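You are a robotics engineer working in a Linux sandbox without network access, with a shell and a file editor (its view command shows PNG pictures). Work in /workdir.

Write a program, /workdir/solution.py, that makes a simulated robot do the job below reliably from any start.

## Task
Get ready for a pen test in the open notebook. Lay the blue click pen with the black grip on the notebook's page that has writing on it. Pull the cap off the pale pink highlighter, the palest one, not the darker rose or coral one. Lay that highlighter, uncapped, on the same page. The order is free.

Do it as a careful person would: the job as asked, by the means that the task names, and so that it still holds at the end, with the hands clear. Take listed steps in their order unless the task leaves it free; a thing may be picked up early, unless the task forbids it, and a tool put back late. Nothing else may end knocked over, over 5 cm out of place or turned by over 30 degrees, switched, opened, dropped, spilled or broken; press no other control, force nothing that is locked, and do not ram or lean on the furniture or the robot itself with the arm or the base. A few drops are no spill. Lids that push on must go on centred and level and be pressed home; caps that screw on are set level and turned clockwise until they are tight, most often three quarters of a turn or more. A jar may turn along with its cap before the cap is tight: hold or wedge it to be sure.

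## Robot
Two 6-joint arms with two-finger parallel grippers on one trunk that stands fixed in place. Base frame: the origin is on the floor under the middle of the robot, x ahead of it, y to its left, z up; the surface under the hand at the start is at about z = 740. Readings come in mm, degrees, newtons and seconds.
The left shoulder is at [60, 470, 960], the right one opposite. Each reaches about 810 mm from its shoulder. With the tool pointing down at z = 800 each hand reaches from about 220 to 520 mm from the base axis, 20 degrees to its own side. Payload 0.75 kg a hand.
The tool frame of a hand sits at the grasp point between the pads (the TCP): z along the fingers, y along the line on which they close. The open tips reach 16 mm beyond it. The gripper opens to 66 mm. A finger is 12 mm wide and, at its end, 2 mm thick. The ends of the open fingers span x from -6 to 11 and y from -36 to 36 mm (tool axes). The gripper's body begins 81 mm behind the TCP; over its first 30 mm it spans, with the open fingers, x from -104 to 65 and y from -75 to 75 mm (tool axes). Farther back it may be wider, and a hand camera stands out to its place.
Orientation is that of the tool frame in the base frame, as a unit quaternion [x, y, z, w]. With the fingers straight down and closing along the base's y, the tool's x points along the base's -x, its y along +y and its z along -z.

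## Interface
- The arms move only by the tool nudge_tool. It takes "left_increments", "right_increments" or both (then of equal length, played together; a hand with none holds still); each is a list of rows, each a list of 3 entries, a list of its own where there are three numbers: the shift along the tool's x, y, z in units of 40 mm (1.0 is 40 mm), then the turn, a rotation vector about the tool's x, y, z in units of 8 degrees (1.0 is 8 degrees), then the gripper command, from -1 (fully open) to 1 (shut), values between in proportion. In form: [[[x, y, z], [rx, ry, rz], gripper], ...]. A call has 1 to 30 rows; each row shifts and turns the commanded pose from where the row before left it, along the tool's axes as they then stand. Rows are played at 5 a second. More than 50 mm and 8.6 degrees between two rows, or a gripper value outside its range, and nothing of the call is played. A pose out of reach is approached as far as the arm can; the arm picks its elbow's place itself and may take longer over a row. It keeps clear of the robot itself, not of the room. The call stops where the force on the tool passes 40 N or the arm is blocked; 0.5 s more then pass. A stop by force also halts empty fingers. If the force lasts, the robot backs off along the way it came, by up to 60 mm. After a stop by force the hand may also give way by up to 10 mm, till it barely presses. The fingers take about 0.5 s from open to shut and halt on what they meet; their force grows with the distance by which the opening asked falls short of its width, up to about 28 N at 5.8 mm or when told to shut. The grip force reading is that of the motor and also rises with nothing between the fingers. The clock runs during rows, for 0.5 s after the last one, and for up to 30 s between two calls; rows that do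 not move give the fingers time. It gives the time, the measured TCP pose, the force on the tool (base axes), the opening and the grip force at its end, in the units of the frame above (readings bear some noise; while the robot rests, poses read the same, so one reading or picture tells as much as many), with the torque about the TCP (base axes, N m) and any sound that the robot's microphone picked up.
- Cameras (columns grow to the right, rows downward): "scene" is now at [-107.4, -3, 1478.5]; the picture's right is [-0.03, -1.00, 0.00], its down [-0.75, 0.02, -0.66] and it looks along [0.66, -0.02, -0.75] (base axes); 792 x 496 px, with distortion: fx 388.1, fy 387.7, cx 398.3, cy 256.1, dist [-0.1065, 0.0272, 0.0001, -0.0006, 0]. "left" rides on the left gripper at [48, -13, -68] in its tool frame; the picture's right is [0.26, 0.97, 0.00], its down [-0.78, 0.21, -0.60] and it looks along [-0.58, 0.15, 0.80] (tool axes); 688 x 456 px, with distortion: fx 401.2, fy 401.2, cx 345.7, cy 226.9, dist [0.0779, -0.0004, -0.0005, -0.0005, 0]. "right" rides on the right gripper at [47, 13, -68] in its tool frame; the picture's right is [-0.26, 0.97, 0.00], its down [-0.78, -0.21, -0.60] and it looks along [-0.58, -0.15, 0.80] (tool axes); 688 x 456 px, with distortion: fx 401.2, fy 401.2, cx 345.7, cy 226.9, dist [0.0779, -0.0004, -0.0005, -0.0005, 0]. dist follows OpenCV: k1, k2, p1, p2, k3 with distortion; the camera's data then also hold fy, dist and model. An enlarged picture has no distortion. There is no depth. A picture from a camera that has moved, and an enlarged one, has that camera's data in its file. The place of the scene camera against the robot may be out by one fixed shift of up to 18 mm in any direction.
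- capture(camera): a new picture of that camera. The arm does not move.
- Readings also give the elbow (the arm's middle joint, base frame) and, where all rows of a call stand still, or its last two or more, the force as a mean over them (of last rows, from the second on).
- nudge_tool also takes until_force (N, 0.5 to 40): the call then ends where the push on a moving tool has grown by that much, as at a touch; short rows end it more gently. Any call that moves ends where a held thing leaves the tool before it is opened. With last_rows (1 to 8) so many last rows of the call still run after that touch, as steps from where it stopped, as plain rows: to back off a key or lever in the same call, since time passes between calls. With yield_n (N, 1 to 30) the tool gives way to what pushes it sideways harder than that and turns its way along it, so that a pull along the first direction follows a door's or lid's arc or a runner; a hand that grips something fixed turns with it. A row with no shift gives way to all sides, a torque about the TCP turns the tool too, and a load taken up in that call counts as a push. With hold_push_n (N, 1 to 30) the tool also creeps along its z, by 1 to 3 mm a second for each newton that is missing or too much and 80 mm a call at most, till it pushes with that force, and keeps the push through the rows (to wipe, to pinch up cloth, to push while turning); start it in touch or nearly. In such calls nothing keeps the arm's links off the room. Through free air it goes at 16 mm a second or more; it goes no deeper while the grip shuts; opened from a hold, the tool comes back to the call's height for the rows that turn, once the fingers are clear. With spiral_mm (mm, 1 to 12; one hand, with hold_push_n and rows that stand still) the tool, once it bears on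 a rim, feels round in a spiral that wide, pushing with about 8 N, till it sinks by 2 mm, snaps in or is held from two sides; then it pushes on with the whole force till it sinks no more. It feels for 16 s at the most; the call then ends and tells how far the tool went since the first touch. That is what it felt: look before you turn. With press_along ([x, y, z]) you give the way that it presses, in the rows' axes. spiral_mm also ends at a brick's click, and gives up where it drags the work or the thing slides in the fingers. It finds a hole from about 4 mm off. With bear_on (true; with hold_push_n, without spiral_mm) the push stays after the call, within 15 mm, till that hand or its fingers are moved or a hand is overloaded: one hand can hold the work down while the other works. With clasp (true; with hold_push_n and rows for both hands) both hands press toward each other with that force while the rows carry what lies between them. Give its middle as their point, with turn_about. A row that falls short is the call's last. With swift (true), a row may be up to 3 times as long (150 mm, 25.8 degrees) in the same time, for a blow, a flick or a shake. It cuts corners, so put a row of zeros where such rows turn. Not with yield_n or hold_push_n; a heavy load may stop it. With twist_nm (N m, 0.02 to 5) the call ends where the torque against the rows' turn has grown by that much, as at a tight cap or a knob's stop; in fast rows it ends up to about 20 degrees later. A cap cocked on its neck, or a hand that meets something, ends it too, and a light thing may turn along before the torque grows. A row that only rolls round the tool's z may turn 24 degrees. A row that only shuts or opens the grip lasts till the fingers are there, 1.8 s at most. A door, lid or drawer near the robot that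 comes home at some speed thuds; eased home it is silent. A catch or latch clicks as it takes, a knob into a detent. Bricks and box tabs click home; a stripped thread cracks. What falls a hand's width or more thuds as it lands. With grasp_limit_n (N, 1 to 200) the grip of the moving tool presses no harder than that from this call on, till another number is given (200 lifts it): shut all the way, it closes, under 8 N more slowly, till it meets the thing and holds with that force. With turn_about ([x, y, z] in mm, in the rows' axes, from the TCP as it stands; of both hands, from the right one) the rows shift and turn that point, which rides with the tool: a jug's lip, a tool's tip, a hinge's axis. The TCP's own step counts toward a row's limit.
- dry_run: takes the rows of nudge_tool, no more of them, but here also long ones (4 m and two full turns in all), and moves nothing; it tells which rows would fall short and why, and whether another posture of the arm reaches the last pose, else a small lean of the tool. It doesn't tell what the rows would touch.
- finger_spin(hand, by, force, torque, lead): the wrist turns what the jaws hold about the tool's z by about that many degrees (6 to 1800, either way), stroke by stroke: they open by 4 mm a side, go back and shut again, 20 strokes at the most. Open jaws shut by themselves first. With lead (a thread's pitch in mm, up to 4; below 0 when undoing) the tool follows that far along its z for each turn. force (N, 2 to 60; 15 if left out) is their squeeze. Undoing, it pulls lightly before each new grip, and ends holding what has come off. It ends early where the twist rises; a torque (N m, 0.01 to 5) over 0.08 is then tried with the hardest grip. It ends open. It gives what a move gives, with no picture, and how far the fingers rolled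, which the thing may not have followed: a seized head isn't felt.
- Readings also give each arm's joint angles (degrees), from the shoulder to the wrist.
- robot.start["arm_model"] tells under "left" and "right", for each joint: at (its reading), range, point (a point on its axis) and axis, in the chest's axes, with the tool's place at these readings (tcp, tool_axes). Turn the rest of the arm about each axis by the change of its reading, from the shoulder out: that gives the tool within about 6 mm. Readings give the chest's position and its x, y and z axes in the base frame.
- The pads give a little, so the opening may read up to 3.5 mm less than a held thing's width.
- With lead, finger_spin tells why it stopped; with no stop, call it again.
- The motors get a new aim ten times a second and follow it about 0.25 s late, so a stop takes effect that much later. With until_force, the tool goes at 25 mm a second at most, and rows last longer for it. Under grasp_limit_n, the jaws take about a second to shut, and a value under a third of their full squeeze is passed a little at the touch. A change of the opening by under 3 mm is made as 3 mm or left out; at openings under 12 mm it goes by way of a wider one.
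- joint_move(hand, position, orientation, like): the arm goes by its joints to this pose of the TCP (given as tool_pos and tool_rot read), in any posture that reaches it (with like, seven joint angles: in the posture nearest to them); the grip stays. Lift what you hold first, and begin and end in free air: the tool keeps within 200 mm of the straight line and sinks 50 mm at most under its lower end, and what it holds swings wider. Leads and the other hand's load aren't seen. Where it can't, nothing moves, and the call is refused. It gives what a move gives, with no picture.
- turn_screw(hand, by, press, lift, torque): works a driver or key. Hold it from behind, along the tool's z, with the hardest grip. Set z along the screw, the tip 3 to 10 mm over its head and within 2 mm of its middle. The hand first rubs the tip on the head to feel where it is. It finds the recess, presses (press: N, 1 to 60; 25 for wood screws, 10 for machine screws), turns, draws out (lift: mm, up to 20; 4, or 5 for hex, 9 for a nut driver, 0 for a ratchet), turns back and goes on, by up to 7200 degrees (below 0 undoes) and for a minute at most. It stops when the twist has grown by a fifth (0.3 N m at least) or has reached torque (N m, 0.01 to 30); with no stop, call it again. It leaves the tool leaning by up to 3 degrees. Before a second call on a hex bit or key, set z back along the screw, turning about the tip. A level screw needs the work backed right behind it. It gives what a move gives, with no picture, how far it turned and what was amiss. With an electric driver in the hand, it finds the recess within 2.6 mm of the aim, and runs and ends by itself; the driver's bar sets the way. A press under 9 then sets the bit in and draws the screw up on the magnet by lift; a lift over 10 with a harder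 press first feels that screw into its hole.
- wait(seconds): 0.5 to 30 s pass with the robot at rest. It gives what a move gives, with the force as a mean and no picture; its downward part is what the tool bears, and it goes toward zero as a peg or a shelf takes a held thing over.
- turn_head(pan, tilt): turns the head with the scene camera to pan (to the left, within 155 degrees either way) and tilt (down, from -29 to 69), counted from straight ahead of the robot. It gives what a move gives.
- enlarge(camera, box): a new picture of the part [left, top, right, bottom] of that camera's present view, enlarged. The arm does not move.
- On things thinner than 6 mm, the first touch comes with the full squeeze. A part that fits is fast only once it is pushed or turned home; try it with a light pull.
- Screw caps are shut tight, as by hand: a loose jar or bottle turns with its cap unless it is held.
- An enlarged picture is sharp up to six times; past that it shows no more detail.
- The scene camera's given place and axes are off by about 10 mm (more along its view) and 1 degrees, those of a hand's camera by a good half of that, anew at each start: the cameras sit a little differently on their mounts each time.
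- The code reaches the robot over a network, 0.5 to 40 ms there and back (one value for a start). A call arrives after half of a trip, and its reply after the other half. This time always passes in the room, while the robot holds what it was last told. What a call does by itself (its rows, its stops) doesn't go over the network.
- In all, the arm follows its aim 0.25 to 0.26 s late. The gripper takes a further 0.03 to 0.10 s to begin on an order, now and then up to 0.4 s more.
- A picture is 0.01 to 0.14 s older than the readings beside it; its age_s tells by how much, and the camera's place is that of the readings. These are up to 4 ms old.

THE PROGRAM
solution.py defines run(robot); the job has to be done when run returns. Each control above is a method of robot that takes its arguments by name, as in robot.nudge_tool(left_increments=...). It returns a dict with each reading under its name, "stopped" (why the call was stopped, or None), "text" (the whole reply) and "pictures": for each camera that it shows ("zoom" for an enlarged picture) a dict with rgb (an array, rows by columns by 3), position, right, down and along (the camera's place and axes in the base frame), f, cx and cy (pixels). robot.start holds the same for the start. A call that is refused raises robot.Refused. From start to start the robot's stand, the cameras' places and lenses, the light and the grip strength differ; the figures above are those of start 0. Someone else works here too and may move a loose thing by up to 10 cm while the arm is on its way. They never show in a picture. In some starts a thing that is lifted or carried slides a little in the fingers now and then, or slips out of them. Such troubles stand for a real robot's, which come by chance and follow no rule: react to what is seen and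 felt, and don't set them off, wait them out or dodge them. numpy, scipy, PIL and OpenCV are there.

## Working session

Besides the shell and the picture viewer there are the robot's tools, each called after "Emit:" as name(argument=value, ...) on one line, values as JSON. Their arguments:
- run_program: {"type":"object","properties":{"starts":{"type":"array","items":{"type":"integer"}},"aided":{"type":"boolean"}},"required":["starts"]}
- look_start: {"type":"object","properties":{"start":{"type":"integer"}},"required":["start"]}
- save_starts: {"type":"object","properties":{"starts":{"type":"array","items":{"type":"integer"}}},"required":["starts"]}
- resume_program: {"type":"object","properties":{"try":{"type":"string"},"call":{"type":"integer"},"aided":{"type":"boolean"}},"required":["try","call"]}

Start 0 reads:
time: 0.0
left_tool_pos: [358.8, 215.0, 958.6]
left_tool_rot: [0.001, 1.0, 0.004, -0.004]
left_contact_force: [0.7, -0.2, -0.3]
left_torque: [-0.05, 0.04, -0.01]
left_grip_width: 66.0
left_grip_force: 0.0
left_joint angles: [40.5, 9.5, 0.0, 97.5, -0.1, 73.6, 40.4]
left_elbow: [142.0, 400.0, 1246.1]
right_tool_pos: [377.1, -179.4, 930.7]
right_tool_rot: [-0.001, 1.0, -0.005, -0.005]
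right_contact_force: [0.0, -0.2, 0.4]
right_torque: [0.05, 0.03, -0.01]
right_grip_width: 66.0
right_grip_force: 0.1
right_joint angles: [42.5, 17.9, 0.0, 90.9, 0.0, 72.0, 42.4]
right_elbow: [170.2, -369.0, 1227.0]
chest position: [-0.0, 0.2, 960.0]
chest axes: [[1.0, -0.0002, 0.0], [0.0002, 1.0, 0.0], [0.0, 0.0, 1.0]]
head pan, tilt: [-1.7, 49.0]
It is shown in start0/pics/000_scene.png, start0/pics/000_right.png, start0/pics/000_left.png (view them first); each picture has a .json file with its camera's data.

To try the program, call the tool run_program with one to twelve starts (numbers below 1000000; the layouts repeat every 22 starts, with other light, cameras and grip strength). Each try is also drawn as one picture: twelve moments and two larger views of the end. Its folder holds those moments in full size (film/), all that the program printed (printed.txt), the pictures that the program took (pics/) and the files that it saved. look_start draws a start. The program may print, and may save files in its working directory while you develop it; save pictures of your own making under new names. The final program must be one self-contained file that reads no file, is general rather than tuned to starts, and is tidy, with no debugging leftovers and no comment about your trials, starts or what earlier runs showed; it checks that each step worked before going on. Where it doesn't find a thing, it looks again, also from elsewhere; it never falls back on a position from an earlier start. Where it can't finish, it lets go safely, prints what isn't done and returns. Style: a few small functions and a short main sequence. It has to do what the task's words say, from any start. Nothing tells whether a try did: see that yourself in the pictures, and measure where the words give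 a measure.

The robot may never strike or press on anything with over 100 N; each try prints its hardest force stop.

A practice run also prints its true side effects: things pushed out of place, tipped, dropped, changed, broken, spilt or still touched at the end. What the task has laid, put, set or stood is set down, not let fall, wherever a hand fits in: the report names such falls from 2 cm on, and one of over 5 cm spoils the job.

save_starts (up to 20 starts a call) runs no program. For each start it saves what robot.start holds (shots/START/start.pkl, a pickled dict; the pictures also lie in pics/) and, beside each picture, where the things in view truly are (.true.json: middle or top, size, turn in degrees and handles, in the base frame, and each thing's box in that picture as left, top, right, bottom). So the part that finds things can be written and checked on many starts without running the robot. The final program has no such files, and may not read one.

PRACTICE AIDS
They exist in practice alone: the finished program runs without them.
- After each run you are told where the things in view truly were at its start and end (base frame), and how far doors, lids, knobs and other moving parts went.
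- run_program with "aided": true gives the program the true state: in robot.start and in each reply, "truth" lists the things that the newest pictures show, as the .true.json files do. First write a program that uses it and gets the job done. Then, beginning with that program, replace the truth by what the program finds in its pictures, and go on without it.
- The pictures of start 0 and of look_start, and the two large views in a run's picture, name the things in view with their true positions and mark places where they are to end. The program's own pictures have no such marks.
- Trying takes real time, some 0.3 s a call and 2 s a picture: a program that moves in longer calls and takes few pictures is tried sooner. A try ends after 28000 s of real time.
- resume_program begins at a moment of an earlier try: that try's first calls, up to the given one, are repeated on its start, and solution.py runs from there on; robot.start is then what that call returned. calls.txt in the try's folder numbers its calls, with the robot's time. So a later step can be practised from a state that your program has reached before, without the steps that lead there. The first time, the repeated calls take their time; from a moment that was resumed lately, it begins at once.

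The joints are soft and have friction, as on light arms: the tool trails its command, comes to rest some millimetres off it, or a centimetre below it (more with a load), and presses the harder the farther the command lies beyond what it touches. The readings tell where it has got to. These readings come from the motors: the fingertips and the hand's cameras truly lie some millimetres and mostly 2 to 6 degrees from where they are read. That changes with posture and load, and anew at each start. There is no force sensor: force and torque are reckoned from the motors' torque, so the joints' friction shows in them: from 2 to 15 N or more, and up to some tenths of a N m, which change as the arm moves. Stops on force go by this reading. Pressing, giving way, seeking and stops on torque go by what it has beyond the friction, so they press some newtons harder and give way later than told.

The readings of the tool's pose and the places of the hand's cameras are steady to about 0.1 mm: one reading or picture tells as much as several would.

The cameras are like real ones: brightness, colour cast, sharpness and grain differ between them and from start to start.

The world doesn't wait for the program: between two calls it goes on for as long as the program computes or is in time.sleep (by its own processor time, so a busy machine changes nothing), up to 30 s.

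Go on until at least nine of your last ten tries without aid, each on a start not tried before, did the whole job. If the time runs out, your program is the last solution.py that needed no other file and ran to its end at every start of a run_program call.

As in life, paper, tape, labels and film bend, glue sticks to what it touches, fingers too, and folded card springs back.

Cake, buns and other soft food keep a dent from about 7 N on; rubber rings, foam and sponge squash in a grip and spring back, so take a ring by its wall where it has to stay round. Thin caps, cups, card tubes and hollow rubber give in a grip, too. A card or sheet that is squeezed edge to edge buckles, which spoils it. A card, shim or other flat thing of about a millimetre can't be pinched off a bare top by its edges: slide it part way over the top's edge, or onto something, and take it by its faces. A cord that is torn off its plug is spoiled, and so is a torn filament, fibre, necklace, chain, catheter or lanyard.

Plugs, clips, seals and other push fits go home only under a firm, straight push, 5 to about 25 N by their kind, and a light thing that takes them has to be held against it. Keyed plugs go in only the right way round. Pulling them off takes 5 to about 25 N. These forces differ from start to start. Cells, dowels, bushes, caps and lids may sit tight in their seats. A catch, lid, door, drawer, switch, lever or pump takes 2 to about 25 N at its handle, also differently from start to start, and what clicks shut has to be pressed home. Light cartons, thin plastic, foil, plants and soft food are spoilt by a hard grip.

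```bash
cd /workdir; ls -laR . | head -50; cat start0/pics/*.json
```

```text
.:
total 16
drwxr-xr-x  4 agent agent 4096 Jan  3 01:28 .
drwxr-xr-x 22 root  root  4096 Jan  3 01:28 ..
drwxr-xr-x  2 agent agent 4096 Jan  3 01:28 pics
drwxr-xr-x  3 agent agent 4096 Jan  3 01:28 start0

./pics:
total 8
drwxr-xr-x 2 agent agent 4096 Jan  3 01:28 .
drwxr-xr-x 4 agent agent 4096 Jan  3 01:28 ..

./start0:
total 12
drwxr-xr-x 3 agent agent 4096 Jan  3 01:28 .
drwxr-xr-x 4 agent agent 4096 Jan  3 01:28 ..
drwxr-xr-x 2 agent agent 4096 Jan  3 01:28 pics

./start0/pics:
total 1368
drwxr-xr-x 2 agent agent   4096 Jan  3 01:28 .
drwxr-xr-x 3 agent agent   4096 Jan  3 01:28 ..
-rw-r--r-- 1 agent agent    273 Jan  1  1970 000_left.json
-rw-r--r-- 1 agent agent 446517 Jan  1  1970 000_left.png
-rw-r--r-- 1 agent agent    278 Jan  1  1970 000_right.json
-rw-r--r-- 1 agent agent 408803 Jan  1  1970 000_right.png
-rw-r--r-- 1 agent agent    276 Jan  1  1970 000_scene.json
-rw-r--r-- 1 agent agent 520086 Jan  1  1970 000_scene.png
{"position": [312.0, 202.5, 1026.0], "right": [-0.2543, 0.9671, 0.0099], "down": [0.78, 0.199, 0.5934], "along": [0.5719, 0.1585, -0.8049], "f": 401.2, "cx": 345.7, "cy": 226.9, "fy": 401.2, "dist": [0.0779, -0.0004, -0.0005, -0.0005, 0], "model": "radial", "age_s": 0.097}{"position": [330.9, -166.3, 998.5], "right": [0.2553, 0.9668, -0.0116], "down": [0.7814, -0.1992, 0.5914], "along": [0.5694, -0.1601, -0.8063], "f": 401.2, "cx": 345.7, "cy": 226.9, "fy": 401.2, "dist": [0.0779, -0.0004, -0.0005, -0.0005, 0], "model": "radial", "age_s": 0.102}{"position": [-107.4, -3.0, 1478.5], "right": [-0.0302, -0.9995, 0.0], "down": [-0.7546, 0.0228, -0.6558], "along": [0.6555, -0.0198, -0.7549], "f": 388.1, "cx": 398.3, "cy": 256.1, "fy": 387.7, "dist": [-0.1065, 0.0272, 0.0001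, -0.0006, 0], "model": "radial", "age_s": 0.112}
```

View /workdir/start0/pics/000_scene.png

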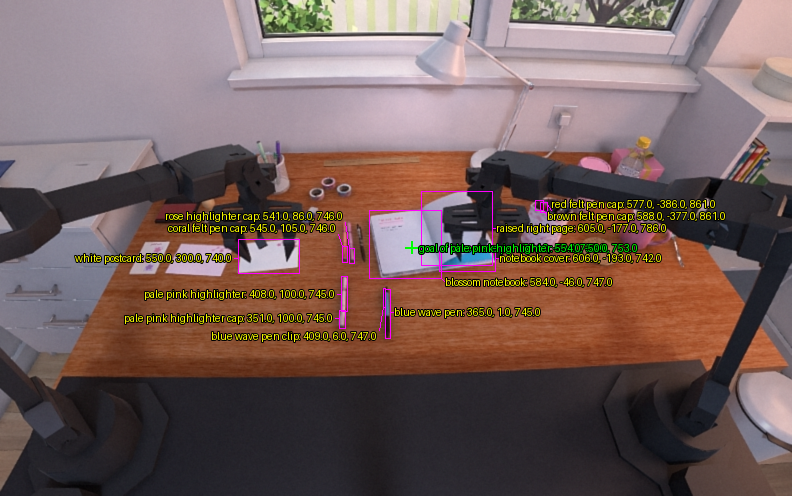

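View /workdir/start0/pics/000_right.png

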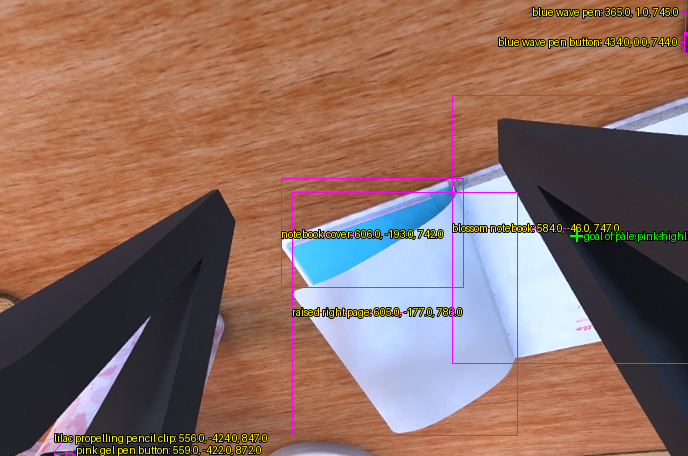

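View /workdir/start0/pics/000_left.png

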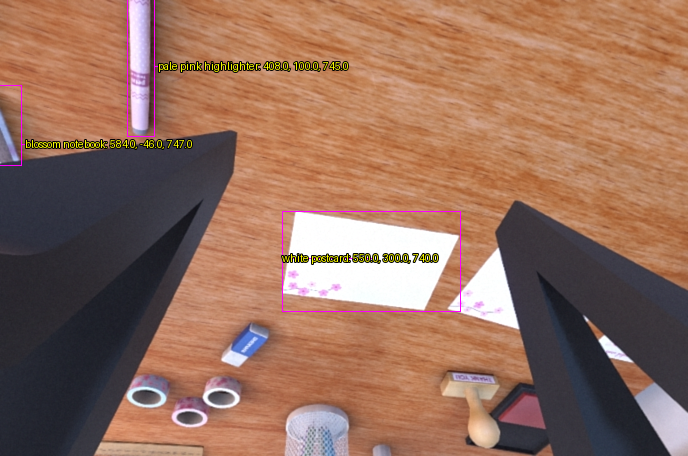

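Emit:
save_starts(starts=[0,1,2,3,4,5,6,7,8,9,10,11,12,13,14,15,16,17,18,19])

```text
shots/0: start.pkl, pics/000_scene.true.json, pics/000_right.true.json, pics/000_left.true.json
shots/1: start.pkl, pics/000_scene.true.json, pics/000_right.true.json, pics/000_left.true.json
shots/2: start.pkl, pics/000_scene.true.json, pics/000_right.true.json, pics/000_left.true.json
shots/3: start.pkl, pics/000_scene.true.json, pics/000_right.true.json, pics/000_left.true.json
shots/4: start.pkl, pics/000_scene.true.json, pics/000_right.true.json, pics/000_left.true.json
shots/5: start.pkl, pics/000_scene.true.json, pics/000_right.true.json, pics/000_left.true.json
shots/6: start.pkl, pics/000_scene.true.json, pics/000_right.true.json, pics/000_left.true.json
shots/7: start.pkl, pics/000_scene.true.json, pics/000_right.true.json, pics/000_left.true.json
shots/8: start.pkl, pics/000_scene.true.json, pics/000_right.true.json, pics/000_left.true.json
shots/9: start.pkl, pics/000_scene.true.json, pics/000_right.true.json, pics/000_left.true.json
shots/10: start.pkl, pics/000_scene.true.json, pics/000_right.true.json, pics/000_left.true.json
shots/11: start.pkl, pics/000_scene.true.json, pics/000_right.true.json, pics/000_left.true.json
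shots/12: start.pkl, pics/000_scene.true.json, pics/000_right.true.json, pics/000_left.true.json
shots/13: start.pkl, pics/000_scene.true.json, pics/000_right.true.json, pics/000_left.true.json
shots/14: start.pkl, pics/000_scene.true.json, pics/000_right.true.json, pics/000_left.true.json
shots/15: start.pkl, pics/000_scene.true.json, pics/000_right.true.json, pics/000_left.true.json
shots/16: start.pkl, pics/000_scene.true.json, pics/000_right.true.json, pics/000_left.true.json
shots/17: start.pkl, pics/000_scene.true.json, pics/000_right.true.json, pics/000_left.true.json
shots/18: start.pkl, pics/000_scene.true.json, pics/000_right.true.json, pics/000_left.true.json
shots/19: start.pkl, pics/000_scene.true.json, pics/000_right.true.json, pics/000_left.true.json
```

```bash
cd /workdir; nproc; free -g; python3 -c "import cv2,scipy,numpy,PIL,sys;print(cv2.__version__,scipy.__version__,numpy.__version__,PIL.__version__,sys.version)"; pip list 2>/dev/null | head -50
```

```text
2
               total        used        free      shared  buff/cache   available
Mem:               3           0           3           0           0           3
Swap:              0           0           0
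4.12.0 1.16.1 2.3.5 12.3.0 3.13.15 (main, Aug  5 2026, 12:25:43) [GCC 15.3.0]
```

Emit:
save_starts(starts=[20,21,22,23,24,25,26,27,28,29,30,31,32,33,34,35,36,37,38,39])

```text
shots/20: start.pkl, pics/000_scene.true.json, pics/000_right.true.json, pics/000_left.true.json
shots/21: start.pkl, pics/000_scene.true.json, pics/000_right.true.json, pics/000_left.true.json
shots/22: start.pkl, pics/000_scene.true.json, pics/000_right.true.json, pics/000_left.true.json
shots/23: start.pkl, pics/000_scene.true.json, pics/000_right.true.json, pics/000_left.true.json
shots/24: start.pkl, pics/000_scene.true.json, pics/000_right.true.json, pics/000_left.true.json
shots/25: start.pkl, pics/000_scene.true.json, pics/000_right.true.json, pics/000_left.true.json
shots/26: start.pkl, pics/000_scene.true.json, pics/000_right.true.json, pics/000_left.true.json
shots/27: start.pkl, pics/000_scene.true.json, pics/000_right.true.json, pics/000_left.true.json
shots/28: start.pkl, pics/000_scene.true.json, pics/000_right.true.json, pics/000_left.true.json
shots/29: start.pkl, pics/000_scene.true.json, pics/000_right.true.json, pics/000_left.true.json
shots/30: start.pkl, pics/000_scene.true.json, pics/000_right.true.json, pics/000_left.true.json
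shots/31: start.pkl, pics/000_scene.true.json, pics/000_right.true.json, pics/000_left.true.json
shots/32: start.pkl, pics/000_scene.true.json, pics/000_right.true.json, pics/000_left.true.json
shots/33: start.pkl, pics/000_scene.true.json, pics/000_right.true.json, pics/000_left.true.json
shots/34: start.pkl, pics/000_scene.true.json, pics/000_right.true.json, pics/000_left.true.json
shots/35: start.pkl, pics/000_scene.true.json, pics/000_right.true.json, pics/000_left.true.json
shots/36: start.pkl, pics/000_scene.true.json, pics/000_right.true.json, pics/000_left.true.json
shots/37: start.pkl, pics/000_scene.true.json, pics/000_right.true.json, pics/000_left.true.json
shots/38: start.pkl, pics/000_scene.true.json, pics/000_right.true.json, pics/000_left.true.json
shots/39: start.pkl, pics/000_scene.true.json, pics/000_right.true.json, pics/000_left.true.json
```

```bash
cd /workdir; ls shots/0 shots/0/pics; cat shots/0/pics/000_scene.true.json; echo; python3 -c "
import pickle
d=pickle.load(open('shots/0/start.pkl','rb'))
for k,v in d.items():
    if k=='pictures':
        for c,p in v.items(): print(c,{a:(b if a!='rgb' else b.shape) for a,b in p.items()})
    else: print(k,':',v)
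"
```

```text
shots/0:
pics
start.pkl

shots/0/pics:
000_left.json
000_left.png
000_left.true.json
000_right.json
000_right.png
000_right.true.json
000_scene.json
000_scene.png
000_scene.true.json
{"time_s": 0.0, "things": [{"name": "blue wave pen", "centre": [365.0, 1.0, 745.0], "size": [12.0, 10.0, 128.0], "yaw": -90.0, "tilt": 89, "foot_top_z": [739.0, 751.0], "box": [385, 289, 390, 338]}, {"name": "notebook's left page", "top": [554.0, -50.0, 753.0], "size": [120.0, 130.0], "yaw": -81.0}, {"name": "pale pink highlighter", "centre": [408.0, 100.0, 745.0], "size": [10.0, 10.0, 125.0], "yaw": -90.0, "tilt": 90, "foot_top_z": [740.0, 751.0], "box": [341, 276, 347, 311]}, {"name": "pale pink highlighter cap", "centre": [351.0, 100.0, 745.0], "size": [11.0, 11.0, 42.0], "yaw": -90.0, "tilt": 90, "foot_top_z": [740.0, 751.0], "box": [339, 310, 345, 328]}, {"name": "blue wave pen clip", "centre": [409.0, 6.0, 747.0], "moves": "turns", "axis": [-0.01, 0.37, -0.93], "pivot": [420.0, 6.0, 746.0], "now": -0.0, "shut_open": [0.0, 12.0], "box": [383, 288, 385, 307]}, {"name": "blue wave pen button", "centre": [434.0, 0.0, 744.0], "moves": "slides", "axis": [-1.0, 0.0, 0.01], "now": -0.0, "shut_open": [0.0, 5.0]}, {"name": "raised right page", "centre": [605.0, -177.0, 786.0], "corners": [[716.0, -227.0, 802.0], [698.0, -101.0, 753.0], [493.0, -133.0, 753.0], [514.0, -258.0, 802.0]], "top_z": 803.0, "own_corners": [[493.0, -133.0, 753.0], [514.0, -258.0, 802.0], [716.0, -227.0, 802.0], [698.0, -101.0, 753.0]], "lies_open": 0.96, "box": [421, 191, 492, 265]}, {"name": "red felt pen cap", "centre": [577.0, -386.0, 861.0], "size": [11.0, 12.0, 42.0], "yaw": 78.0, "tilt": 1, "foot_top_z": [840.0, 882.0], "box": [540, 202, 547, 212]}, {"name": "notebook cover", "centre": [606.0, -193.0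, 742.0], "handles": [[618.0, -260.0, 741.0]], "moves": "turns", "axis": [0.99, 0.15, 0.0], "pivot": [698.0, -101.0, 749.0], "now": 180.0, "shut_open": [0.0, 180.0], "box": [439, 246, 495, 271]}, {"name": "brown felt pen cap", "centre": [588.0, -377.0, 861.0], "size": [11.0, 12.0, 42.0], "yaw": -12.0, "tilt": 2, "foot_top_z": [840.0, 882.0], "box": [535, 200, 543, 210]}, {"name": "coral felt pen cap", "centre": [545.0, 105.0, 746.0], "size": [11.0, 12.0, 42.0], "yaw": -87.0, "tilt": 90, "foot_top_z": [740.0, 752.0], "box": [342, 246, 347, 262]}, {"name": "white postcard", "centre": [550.0, 300.0, 740.0], "size": [148.0, 100.0, 0.0], "yaw": -84.0, "tilt": 0, "foot_top_z": [740.0, 740.0], "box": [238, 239, 299, 273]}, {"name": "rose highlighter cap", "centre": [541.0, 86.0, 746.0], "size": [11.0, 12.0, 42.0], "yaw": -83.0, "tilt": 90, "foot_top_z": [740.0, 752.0], "box": [349, 248, 354, 263]}, {"name": "blossom notebook", "centre": [584.0, -46.0, 747.0], "size": [151.0, 213.0, 14.0], "yaw": -81.0, "tilt": 0, "foot_top_z": [740.0, 753.0], "box": [369, 210, 441, 278]}, {"name": "pink gel pen button", "centre": [559.0, -422.0, 872.0], "moves": "slides", "axis": [0.1, 0.16, -0.98], "now": -0.0, "shut_open": [0.0, 5.0]}, {"name": "lilac propelling pencil clip", "centre": [556.0, -424.0, 847.0], "moves": "turns", "axis": [0.52, 0.84, 0.13], "pivot": [556.0, -426.0, 860.0], "now": -0.0, "shut_open": [0.0, 12.0]}]}
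stopped : None
text : time: 0.0
left_tool_pos: [358.8, 215.0, 958.6]
left_tool_rot: [0.001, 1.0, 0.004, -0.004]
left_contact_force: [0.7, -0.2, -0.3]
left_torque: [-0.05, 0.04, -0.01]
left_grip_width: 66.0
left_grip_force: 0.0
left_joint angles: [40.5, 9.5, 0.0, 97.5, -0.1, 73.6, 40.4]
left_elbow: [142.0, 400.0, 1246.1]
right_tool_pos: [377.1, -179.4, 930.7]
right_tool_rot: [-0.001, 1.0, -0.005, -0.005]
right_contact_force: [0.0, -0.2, 0.4]
right_torque: [0.05, 0.03, -0.01]
right_grip_width: 66.0
right_grip_force: 0.1
right_joint angles: [42.5, 17.9, 0.0, 90.9, 0.0, 72.0, 42.4]
right_elbow: [170.2, -369.0, 1227.0]
chest position: [-0.0, 0.2, 960.0]
chest axes: [[1.0, -0.0002, 0.0], [0.0002, 1.0, 0.0], [0.0, 0.0, 1.0]]
head pan, tilt: [-1.7, 49.0]
time : 0.0
left_tool_pos : [358.8, 215.0, 958.6]
left_tool_rot : [0.001, 1.0, 0.004, -0.004]
left_contact_force : [0.7, -0.2, -0.3]
left_torque : [-0.05, 0.04, -0.01]
left_grip_width : 66.0
left_grip_force : 0.0
left_joint angles : [40.5, 9.5, 0.0, 97.5, -0.1, 73.6, 40.4]
left_elbow : [142.0, 400.0, 1246.1]
right_tool_pos : [377.1, -179.4, 930.7]
right_tool_rot : [-0.001, 1.0, -0.005, -0.005]
right_contact_force : [0.0, -0.2, 0.4]
right_torque : [0.05, 0.03, -0.01]
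right_grip_width : 66.0
right_grip_force : 0.1
right_joint angles : [42.5, 17.9, 0.0, 90.9, 0.0, 72.0, 42.4]
right_elbow : [170.2, -369.0, 1227.0]
chest position : [-0.0, 0.2, 960.0]
chest axes : [[1.0, -0.0002, 0.0], [0.0002, 1.0, 0.0], [0.0, 0.0, 1.0]]
head pan, tilt : [-1.7, 49.0]
scene {'position': array([-107.4,   -3. , 1478.5]), 'right': array([-0.0302, -0.9995,  0.    ]), 'down': array([-0.7546,  0.0228, -0.6558]), 'along': array([ 0.6555, -0.0198, -0.7549]), 'f': 388.1, 'cx': 398.3, 'cy': 256.1, 'fy': 387.7, 'dist': array([-1.065e-01,  2.720e-02,  1.000e-04, -6.000e-04,  0.000e+00]), 'model': 'radial', 'age_s': 0.112, 'rgb': (496, 792, 3)}
right {'position': array([ 330.9, -166.3,  998.5]), 'right': array([ 0.2553,  0.9668, -0.0116]), 'down': array([ 0.7814, -0.1992,  0.5914]), 'along': array([ 0.5694, -0.1601, -0.8063]), 'f': 401.2, 'cx': 345.7, 'cy': 226.9, 'fy': 401.2, 'dist': array([ 0.0779, -0.0004, -0.0005, -0.0005,  0.    ]), 'model': 'radial', 'age_s': 0.102, 'rgb': (456, 688, 3)}
left {'position': array([ 312. ,  202.5, 1026. ]), 'right': array([-0.2543,  0.9671,  0.0099]), 'down': array([0.78  , 0.199 , 0.5934]), 'along': array([ 0.5719,  0.1585, -0.8049]), 'f': 401.2, 'cx': 345.7, 'cy': 226.9, 'fy': 401.2, 'dist': array([ 0.0779, -0.0004, -0.0005, -0.0005,  0.    ]), 'model': 'radial', 'age_s': 0.097, 'rgb': (456, 688, 3)}
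arm_model : {'left': {'at': [40.52, 9.47, 0.0, 97.54, -0.08, 73.65, 40.41], 'range': [[-175.0, 175.0], [-104.0, 70.0], [0.0, 0.0], [2.0, 178.0], [-175.0, 175.0], [-105.0, 126.0], [-175.0, 175.0]], 'point': [[60.0, 470.0, -48.1], [60.0, 470.0, 0.0], [60.0, 470.0, 0.0], [142.2, 399.8, 286.1], [287.6, 275.5, 227.6], [360.3, 213.4, 198.3], [359.4, 214.3, 93.6]], 'axis': [[0.0, 0.0, -1.0], [0.6497, 0.7602, 0.0], [0.0, 0.0, 0.0], [0.6497, 0.7602, 0.0], [-0.7269, 0.6213, 0.2926], [0.65, 0.7599, 0.0013], [0.0079, -0.0085, 0.9999]], 'slides': [False, False, False, False, False, False, False], 'tcp': [358.8, 215.1, -1.4], 'tool_axes': [[-1.0, 0.0015, 0.0071], [0.0016, 1.0, 0.0085], [-0.0071, 0.0085, -0.9999]]}, 'right': {'at': [42.51, 17.9, 0.0, 90.9, 0.0, 72.01, 42.39], 'range': [[-175.0, 175.0], [-104.0, 70.0], [0.0, 0.0], [2.0, 178.0], [-175.0, 175.0], [-105.0, 126.0], [-175.0, 175.0]], 'point': [[60.0, -470.0, -48.0], [60.0, -470.0, 0.0], [60.0, -470.0, 0.0], [169.8, -369.4, 267.2], [309.3, -241.5, 202.7], [379.1, -177.5, 170.5], [378.0, -178.5, 65.7]], 'axis': [[0.0, 0.0, 1.0], [-0.6757, 0.7372, 0.0], [0.0, 0.0, 0.0], [-0.6757, 0.7372, 0.0], [0.6978, 0.6396, -0.3224], [-0.6757, 0.7372, 0.0], [-0.0105, -0.0097, -0.9999]], 'slides': [False, False, False, False, False, False, False], 'tcp': [377.1, -179.4, -29.3], 'tool_axes': [[-1.0, -0.0013, 0.0097], [-0.0014, 1.0, -0.0096], [-0.0097, -0.0097, -0.9999]]}}
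```

```bash
cd /workdir; cat > summ.py <<'E'
import json,pickle,sys
for s in range(40):
    T={}
    for c in ['scene','left','right']:
        for t in json.load(open(f'shots/{s}/pics/000_{c}.true.json'))['things']: T[t['name']]=t
    d=pickle.load(open(f'shots/{s}/start.pkl','rb'))
    def f(n):
        t=T.get(n)
        if not t: return n+' NONE'
        return f"{t.get('centre',t.get('top'))} {t.get('yaw')}"
    print(s,'pen',f('blue wave pen'),'| hl',f('pale pink highlighter'),'| cap',f('pale pink highlighter cap'),'| page',f("notebook's left page"), '|',d['left_tool_pos'],d['right_tool_pos'],d['head pan, tilt'])
names=set()
for s in range(40):
    for c in ['scene','left','right']:
        for t in json.load(open(f'shots/{s}/pics/000_{c}.true.json'))['things']: names.add(t['name'])
print(sorted(names))
E
python3 summ.py
python3 -c "
from PIL import Image
for k in range(2):
    W=Image.new('RGB',(3*640,4*330))
    for i in range(12):
        s=k*12+i
        im=Image.open(f'shots/{s}/pics/000_scene.png').crop((160,130,640,378)).resize((640,330),Image.LANCZOS)
        W.paste(im,((i%3)*640,(i//3)*330))
    W.save(f'pics/m{k}.png')
"
```

```text
0 pen [365.0, 1.0, 745.0] -90.0 | hl [408.0, 100.0, 745.0] -90.0 | cap [351.0, 100.0, 745.0] -90.0 | page [554.0, -50.0, 753.0] -81.0 | [358.8, 215.0, 958.6] [377.1, -179.4, 930.7] [-1.7, 49.0]
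1 pen [314.0, -49.0, 745.0] -90.0 | hl [358.0, 50.0, 745.0] -90.0 | cap [301.0, 50.0, 745.0] -90.0 | page [504.0, -100.0, 753.0] -81.0 | [405.6, 100.9, 926.1] [321.6, -147.2, 1013.2] [-7.0, 57.2]
2 pen [315.0, 1.0, 745.0] -90.0 | hl [358.0, 100.0, 745.0] -90.0 | cap [301.0, 100.0, 745.0] -90.0 | page [504.0, -50.0, 753.0] -81.0 | [359.8, 211.7, 954.8] [325.8, -138.5, 993.2] [12.5, 49.0]
3 pen [365.0, 1.0, 745.0] -90.0 | hl [408.0, 100.0, 745.0] -90.0 | cap [351.0, 100.0, 745.0] -90.0 | page [554.0, -50.0, 753.0] -81.0 | [363.7, 206.2, 946.0] [384.9, -163.3, 967.6] [3.1, 46.8]
4 pen [314.0, -49.0, 745.0] -90.0 | hl [358.0, 50.0, 745.0] -90.0 | cap [301.0, 50.0, 745.0] -90.0 | page [504.0, -100.0, 753.0] -81.0 | [390.6, 148.9, 943.9] [365.6, -203.1, 937.4] [-9.3, 47.4]
5 pen [315.0, 1.0, 745.0] -90.0 | hl [358.0, 100.0, 745.0] -90.0 | cap [301.0, 100.0, 745.0] -90.0 | page [504.0, -50.0, 753.0] -81.0 | [364.8, 205.0, 998.1] [387.3, -157.0, 979.6] [-21.9, 62.3]
6 pen [365.0, 1.0, 745.0] -90.0 | hl [407.0, 100.0, 745.0] -90.0 | cap [351.0, 100.0, 745.0] -90.0 | page [554.0, -50.0, 753.0] -81.0 | [391.7, 232.3, 950.7] [338.0, -101.8, 985.7] [-10.6, 52.8]
7 pen [314.0, -49.0, 745.0] -90.0 | hl [358.0, 50.0, 745.0] -90.0 | cap [301.0, 50.0, 745.0] -90.0 | page [504.0, -100.0, 753.0] -81.0 | [398.7, 125.3, 962.3] [382.0, -169.0, 988.4] [-25.1, 61.9]
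8 pen [315.0, 1.0, 745.0] -90.0 | hl [358.0, 100.0, 745.0] -90.0 | cap [301.0, 100.0, 745.0] -90.0 | page [504.0, -50.0, 753.0] -81.0 | [397.1, 206.3, 998.5] [392.6, -141.9, 932.9] [-20.1, 48.9]
9 pen [314.0, -49.0, 745.0] -90.0 | hl [358.0, 50.0, 745.0] -90.0 | cap [301.0, 50.0, 745.0] -90.0 | page [504.0, -100.0, 753.0] -81.0 | [344.0, 84.9, 993.8] [385.7, -161.5, 970.3] [-10.2, 52.4]
10 pen [315.0, 1.0, 745.0] -90.0 | hl [357.0, 100.0, 745.0] -90.0 | cap [301.0, 100.0, 745.0] -90.0 | page [504.0, -50.0, 753.0] -81.0 | [326.7, 138.0, 1020.5] [379.4, -173.6, 924.8] [5.2, 55.0]
11 pen [315.0, -49.0, 745.0] -90.0 | hl [357.0, 50.0, 745.0] -90.0 | cap [301.0, 50.0, 745.0] -90.0 | page [504.0, -100.0, 753.0] -81.0 | [392.7, 142.5, 960.0] [424.7, -250.9, 980.7] [14.5, 61.3]
12 pen [315.0, 1.0, 745.0] -90.0 | hl [358.0, 100.0, 745.0] -90.0 | cap [301.0, 100.0, 745.0] -90.0 | page [504.0, -50.0, 753.0] -81.0 | [376.3, 181.6, 972.4] [396.1, -132.0, 928.1] [-18.9, 60.1]
13 pen [315.0, -49.0, 745.0] -90.0 | hl [357.0, 50.0, 745.0] -90.0 | cap [301.0, 50.0, 745.0] -90.0 | page [504.0, -100.0, 753.0] -81.0 | [406.6, 94.1, 933.3] [420.9, -245.7, 976.2] [11.4, 53.5]
14 pen [315.0, 1.0, 745.0] -90.0 | hl [358.0, 100.0, 745.0] -90.0 | cap [301.0, 100.0, 745.0] -90.0 | page [504.0, -50.0, 753.0] -81.0 | [379.2, 174.8, 990.7] [432.3, -206.0, 944.8] [-13.4, 47.5]
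15 pen [314.0, -49.0, 745.0] -90.0 | hl [358.0, 50.0, 745.0] -90.0 | cap [301.0, 50.0, 745.0] -90.0 | page [504.0, -100.0, 753.0] -81.0 | [407.6, 92.4, 925.1] [364.6, -204.4, 960.2] [-19.6, 61.6]
16 pen [315.0, 1.0, 745.0] -90.0 | hl [358.0, 100.0, 745.0] -90.0 | cap [301.0, 100.0, 745.0] -90.0 | page [504.0, -50.0, 753.0] -81.0 | [383.6, 165.4, 924.5] [384.1, -164.6, 966.7] [3.0, 50.3]
17 pen [315.0, 1.0, 745.0] -90.0 | hl [357.0, 100.0, 745.0] -90.0 | cap [301.0, 100.0, 745.0] -90.0 | page [504.0, -50.0, 753.0] -81.0 | [424.2, 221.3, 938.4] [340.3, -96.8, 974.5] [-9.9, 63.4]
18 pen [315.0, 1.0, 745.0] -90.0 | hl [358.0, 100.0, 745.0] -90.0 | cap pale pink highlighter cap NONE | page [504.0, -50.0, 753.0] -81.0 | [447.5, 247.1, 959.3] [397.8, -127.0, 927.3] [-8.5, 53.0]
19 pen [315.0, 1.0, 745.0] -90.0 | hl [358.0, 100.0, 745.0] -90.0 | cap [301.0, 100.0, 745.0] -90.0 | page [504.0, -50.0, 753.0] -81.0 | [369.6, 195.3, 970.8] [378.4, -177.2, 970.6] [-14.0, 49.3]
20 pen [315.0, 1.0, 745.0] -90.0 | hl [358.0, 100.0, 745.0] -90.0 | cap [301.0, 100.0, 745.0] -90.0 | page [504.0, -50.0, 753.0] -81.0 | [375.6, 183.7, 1002.3] [325.1, -139.5, 1006.1] [-0.7, 49.3]
21 pen [315.0, 1.0, 745.0] -90.0 | hl [358.0, 100.0, 745.0] -90.0 | cap pale pink highlighter cap NONE | page [504.0, -50.0, 753.0] -81.0 | [478.7, 279.0, 932.6] [379.7, -173.3, 944.1] [-7.5, 58.1]
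22 pen [365.0, 1.0, 745.0] -90.0 | hl [408.0, 100.0, 745.0] -90.0 | cap [351.0, 100.0, 745.0] -90.0 | page [554.0, -50.0, 753.0] -81.0 | [371.3, 192.8, 1014.9] [374.8, -186.0, 1018.2] [9.6, 55.4]
23 pen [314.0, -49.0, 745.0] -90.0 | hl [358.0, 50.0, 745.0] -90.0 | cap [301.0, 50.0, 745.0] -90.0 | page [504.0, -100.0, 753.0] -81.0 | [398.5, 126.1, 942.1] [363.6, -207.2, 1013.7] [-4.7, 46.3]
24 pen [315.0, 1.0, 745.0] -90.0 | hl [358.0, 100.0, 745.0] -90.0 | cap [301.0, 100.0, 745.0] -90.0 | page [504.0, -50.0, 753.0] -81.0 | [328.2, 131.3, 991.9] [334.5, -115.1, 1025.8] [23.5, 63.9]
25 pen [365.0, 1.0, 745.0] -90.0 | hl [408.0, 100.0, 745.0] -90.0 | cap [351.0, 100.0, 745.0] -90.0 | page [554.0, -50.0, 753.0] -81.0 | [382.6, 168.4, 974.0] [399.2, -123.6, 948.0] [-22.9, 60.2]
26 pen [315.0, -49.0, 745.0] -90.0 | hl [357.0, 50.0, 745.0] -90.0 | cap [301.0, 50.0, 745.0] -90.0 | page [504.0, -100.0, 753.0] -81.0 | [381.0, 170.8, 930.5] [423.4, -245.7, 992.1] [-21.6, 64.3]
27 pen [315.0, 1.0, 745.0] -90.0 | hl [357.0, 100.0, 745.0] -90.0 | cap [301.0, 100.0, 745.0] -90.0 | page [504.0, -50.0, 753.0] -81.0 | [378.4, 178.3, 945.7] [339.7, -98.4, 988.9] [19.3, 57.4]
28 pen [365.0, 1.0, 745.0] -90.0 | hl [408.0, 100.0, 745.0] -90.0 | cap [351.0, 100.0, 745.0] -90.0 | page [554.0, -50.0, 753.0] -81.0 | [327.9, 134.2, 994.2] [380.3, -171.5, 926.7] [-14.6, 41.8]
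29 pen [314.0, -49.0, 745.0] -90.0 | hl [358.0, 50.0, 745.0] -90.0 | cap [301.0, 50.0, 745.0] -90.0 | page [504.0, -100.0, 753.0] -81.0 | [327.7, 135.6, 1011.1] [325.4, -140.2, 1022.0] [-20.1, 52.6]
30 pen [315.0, 1.0, 745.0] -90.0 | hl [358.0, 100.0, 745.0] -90.0 | cap [301.0, 100.0, 745.0] -90.0 | page [504.0, -50.0, 753.0] -81.0 | [394.7, 209.8, 977.0] [332.6, -121.5, 1030.8] [-10.5, 61.2]
31 pen [314.0, -49.0, 745.0] -90.0 | hl [358.0, 50.0, 745.0] -90.0 | cap [301.0, 50.0, 745.0] -90.0 | page [504.0, -100.0, 753.0] -81.0 | [335.8, 111.9, 977.0] [379.9, -174.3, 958.0] [0.6, 51.5]
32 pen [315.0, 1.0, 745.0] -90.0 | hl [358.0, 100.0, 745.0] -90.0 | cap [301.0, 100.0, 745.0] -90.0 | page [504.0, -50.0, 753.0] -81.0 | [383.2, 167.3, 923.6] [331.3, -123.8, 999.0] [18.3, 46.2]
33 pen [314.0, -49.0, 745.0] -90.0 | hl [358.0, 50.0, 745.0] -90.0 | cap [301.0, 50.0, 745.0] -90.0 | page [504.0, -100.0, 753.0] -81.0 | [392.5, 142.2, 922.5] [325.0, -138.7, 997.4] [-17.1, 53.4]
34 pen [315.0, 1.0, 745.0] -90.0 | hl [358.0, 100.0, 745.0] -90.0 | cap [301.0, 100.0, 745.0] -90.0 | page [504.0, -50.0, 753.0] -81.0 | [428.7, 205.1, 939.7] [374.2, -186.4, 990.9] [5.6, 47.2]
35 pen [314.0, -49.0, 745.0] -90.0 | hl [358.0, 50.0, 745.0] -90.0 | cap [301.0, 50.0, 745.0] -90.0 | page [504.0, -100.0, 753.0] -81.0 | [384.3, 164.5, 981.9] [373.4, -187.1, 1012.6] [-20.0, 62.3]
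36 pen [315.0, 1.0, 745.0] -90.0 | hl [357.0, 100.0, 745.0] -90.0 | cap [301.0, 100.0, 745.0] -90.0 | page [504.0, -50.0, 753.0] -81.0 | [380.1, 173.0, 972.3] [340.8, -98.0, 1027.3] [20.5, 60.6]
37 pen [314.0, -49.0, 745.0] -90.0 | hl [358.0, 50.0, 745.0] -90.0 | cap [301.0, 50.0, 745.0] -90.0 | page [504.0, -100.0, 753.0] -81.0 | [387.3, 157.5, 937.0] [433.2, -263.9, 924.2] [-17.4, 49.4]
38 pen [315.0, 1.0, 745.0] -90.0 | hl [358.0, 100.0, 745.0] -90.0 | cap [301.0, 100.0, 745.0] -90.0 | page [504.0, -50.0, 753.0] -81.0 | [380.9, 172.3, 992.8] [412.3, -176.0, 939.4] [-25.4, 47.6]
39 pen [315.0, 1.0, 745.0] -90.0 | hl [358.0, 100.0, 745.0] -90.0 | cap [301.0, 100.0, 745.0] -90.0 | page [504.0, -50.0, 753.0] -81.0 | [427.9, 218.3, 932.5] [340.9, -95.7, 1019.7] [-11.6, 52.6]
['black ballpoint pen', 'blossom notebook', 'blossom pen pouch', 'blue felt pen cap', 'blue wave pen', 'blue wave pen button', 'blue wave pen clip', 'brown felt pen cap', 'brown gel pen', 'brown gel pen button', 'brown gel pen clip', 'brown gel pen tip', 'clear gel pen button', 'clear gel pen clip', 'coral felt pen', 'coral felt pen cap', 'eraser', 'grey felt pen cap', 'lilac propelling pencil button', 'lilac propelling pencil clip', 'notebook cover', "notebook's left page", 'pale pink highlighter', 'pale pink highlighter cap', 'pink gel pen', 'pink gel pen button', 'pink gel pen clip', 'pink postcard', 'raised right page', 'red felt pen cap', 'rose highlighter', 'rose highlighter cap', 'white and orange pen', 'white and orange pen button', 'white postcard']
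```

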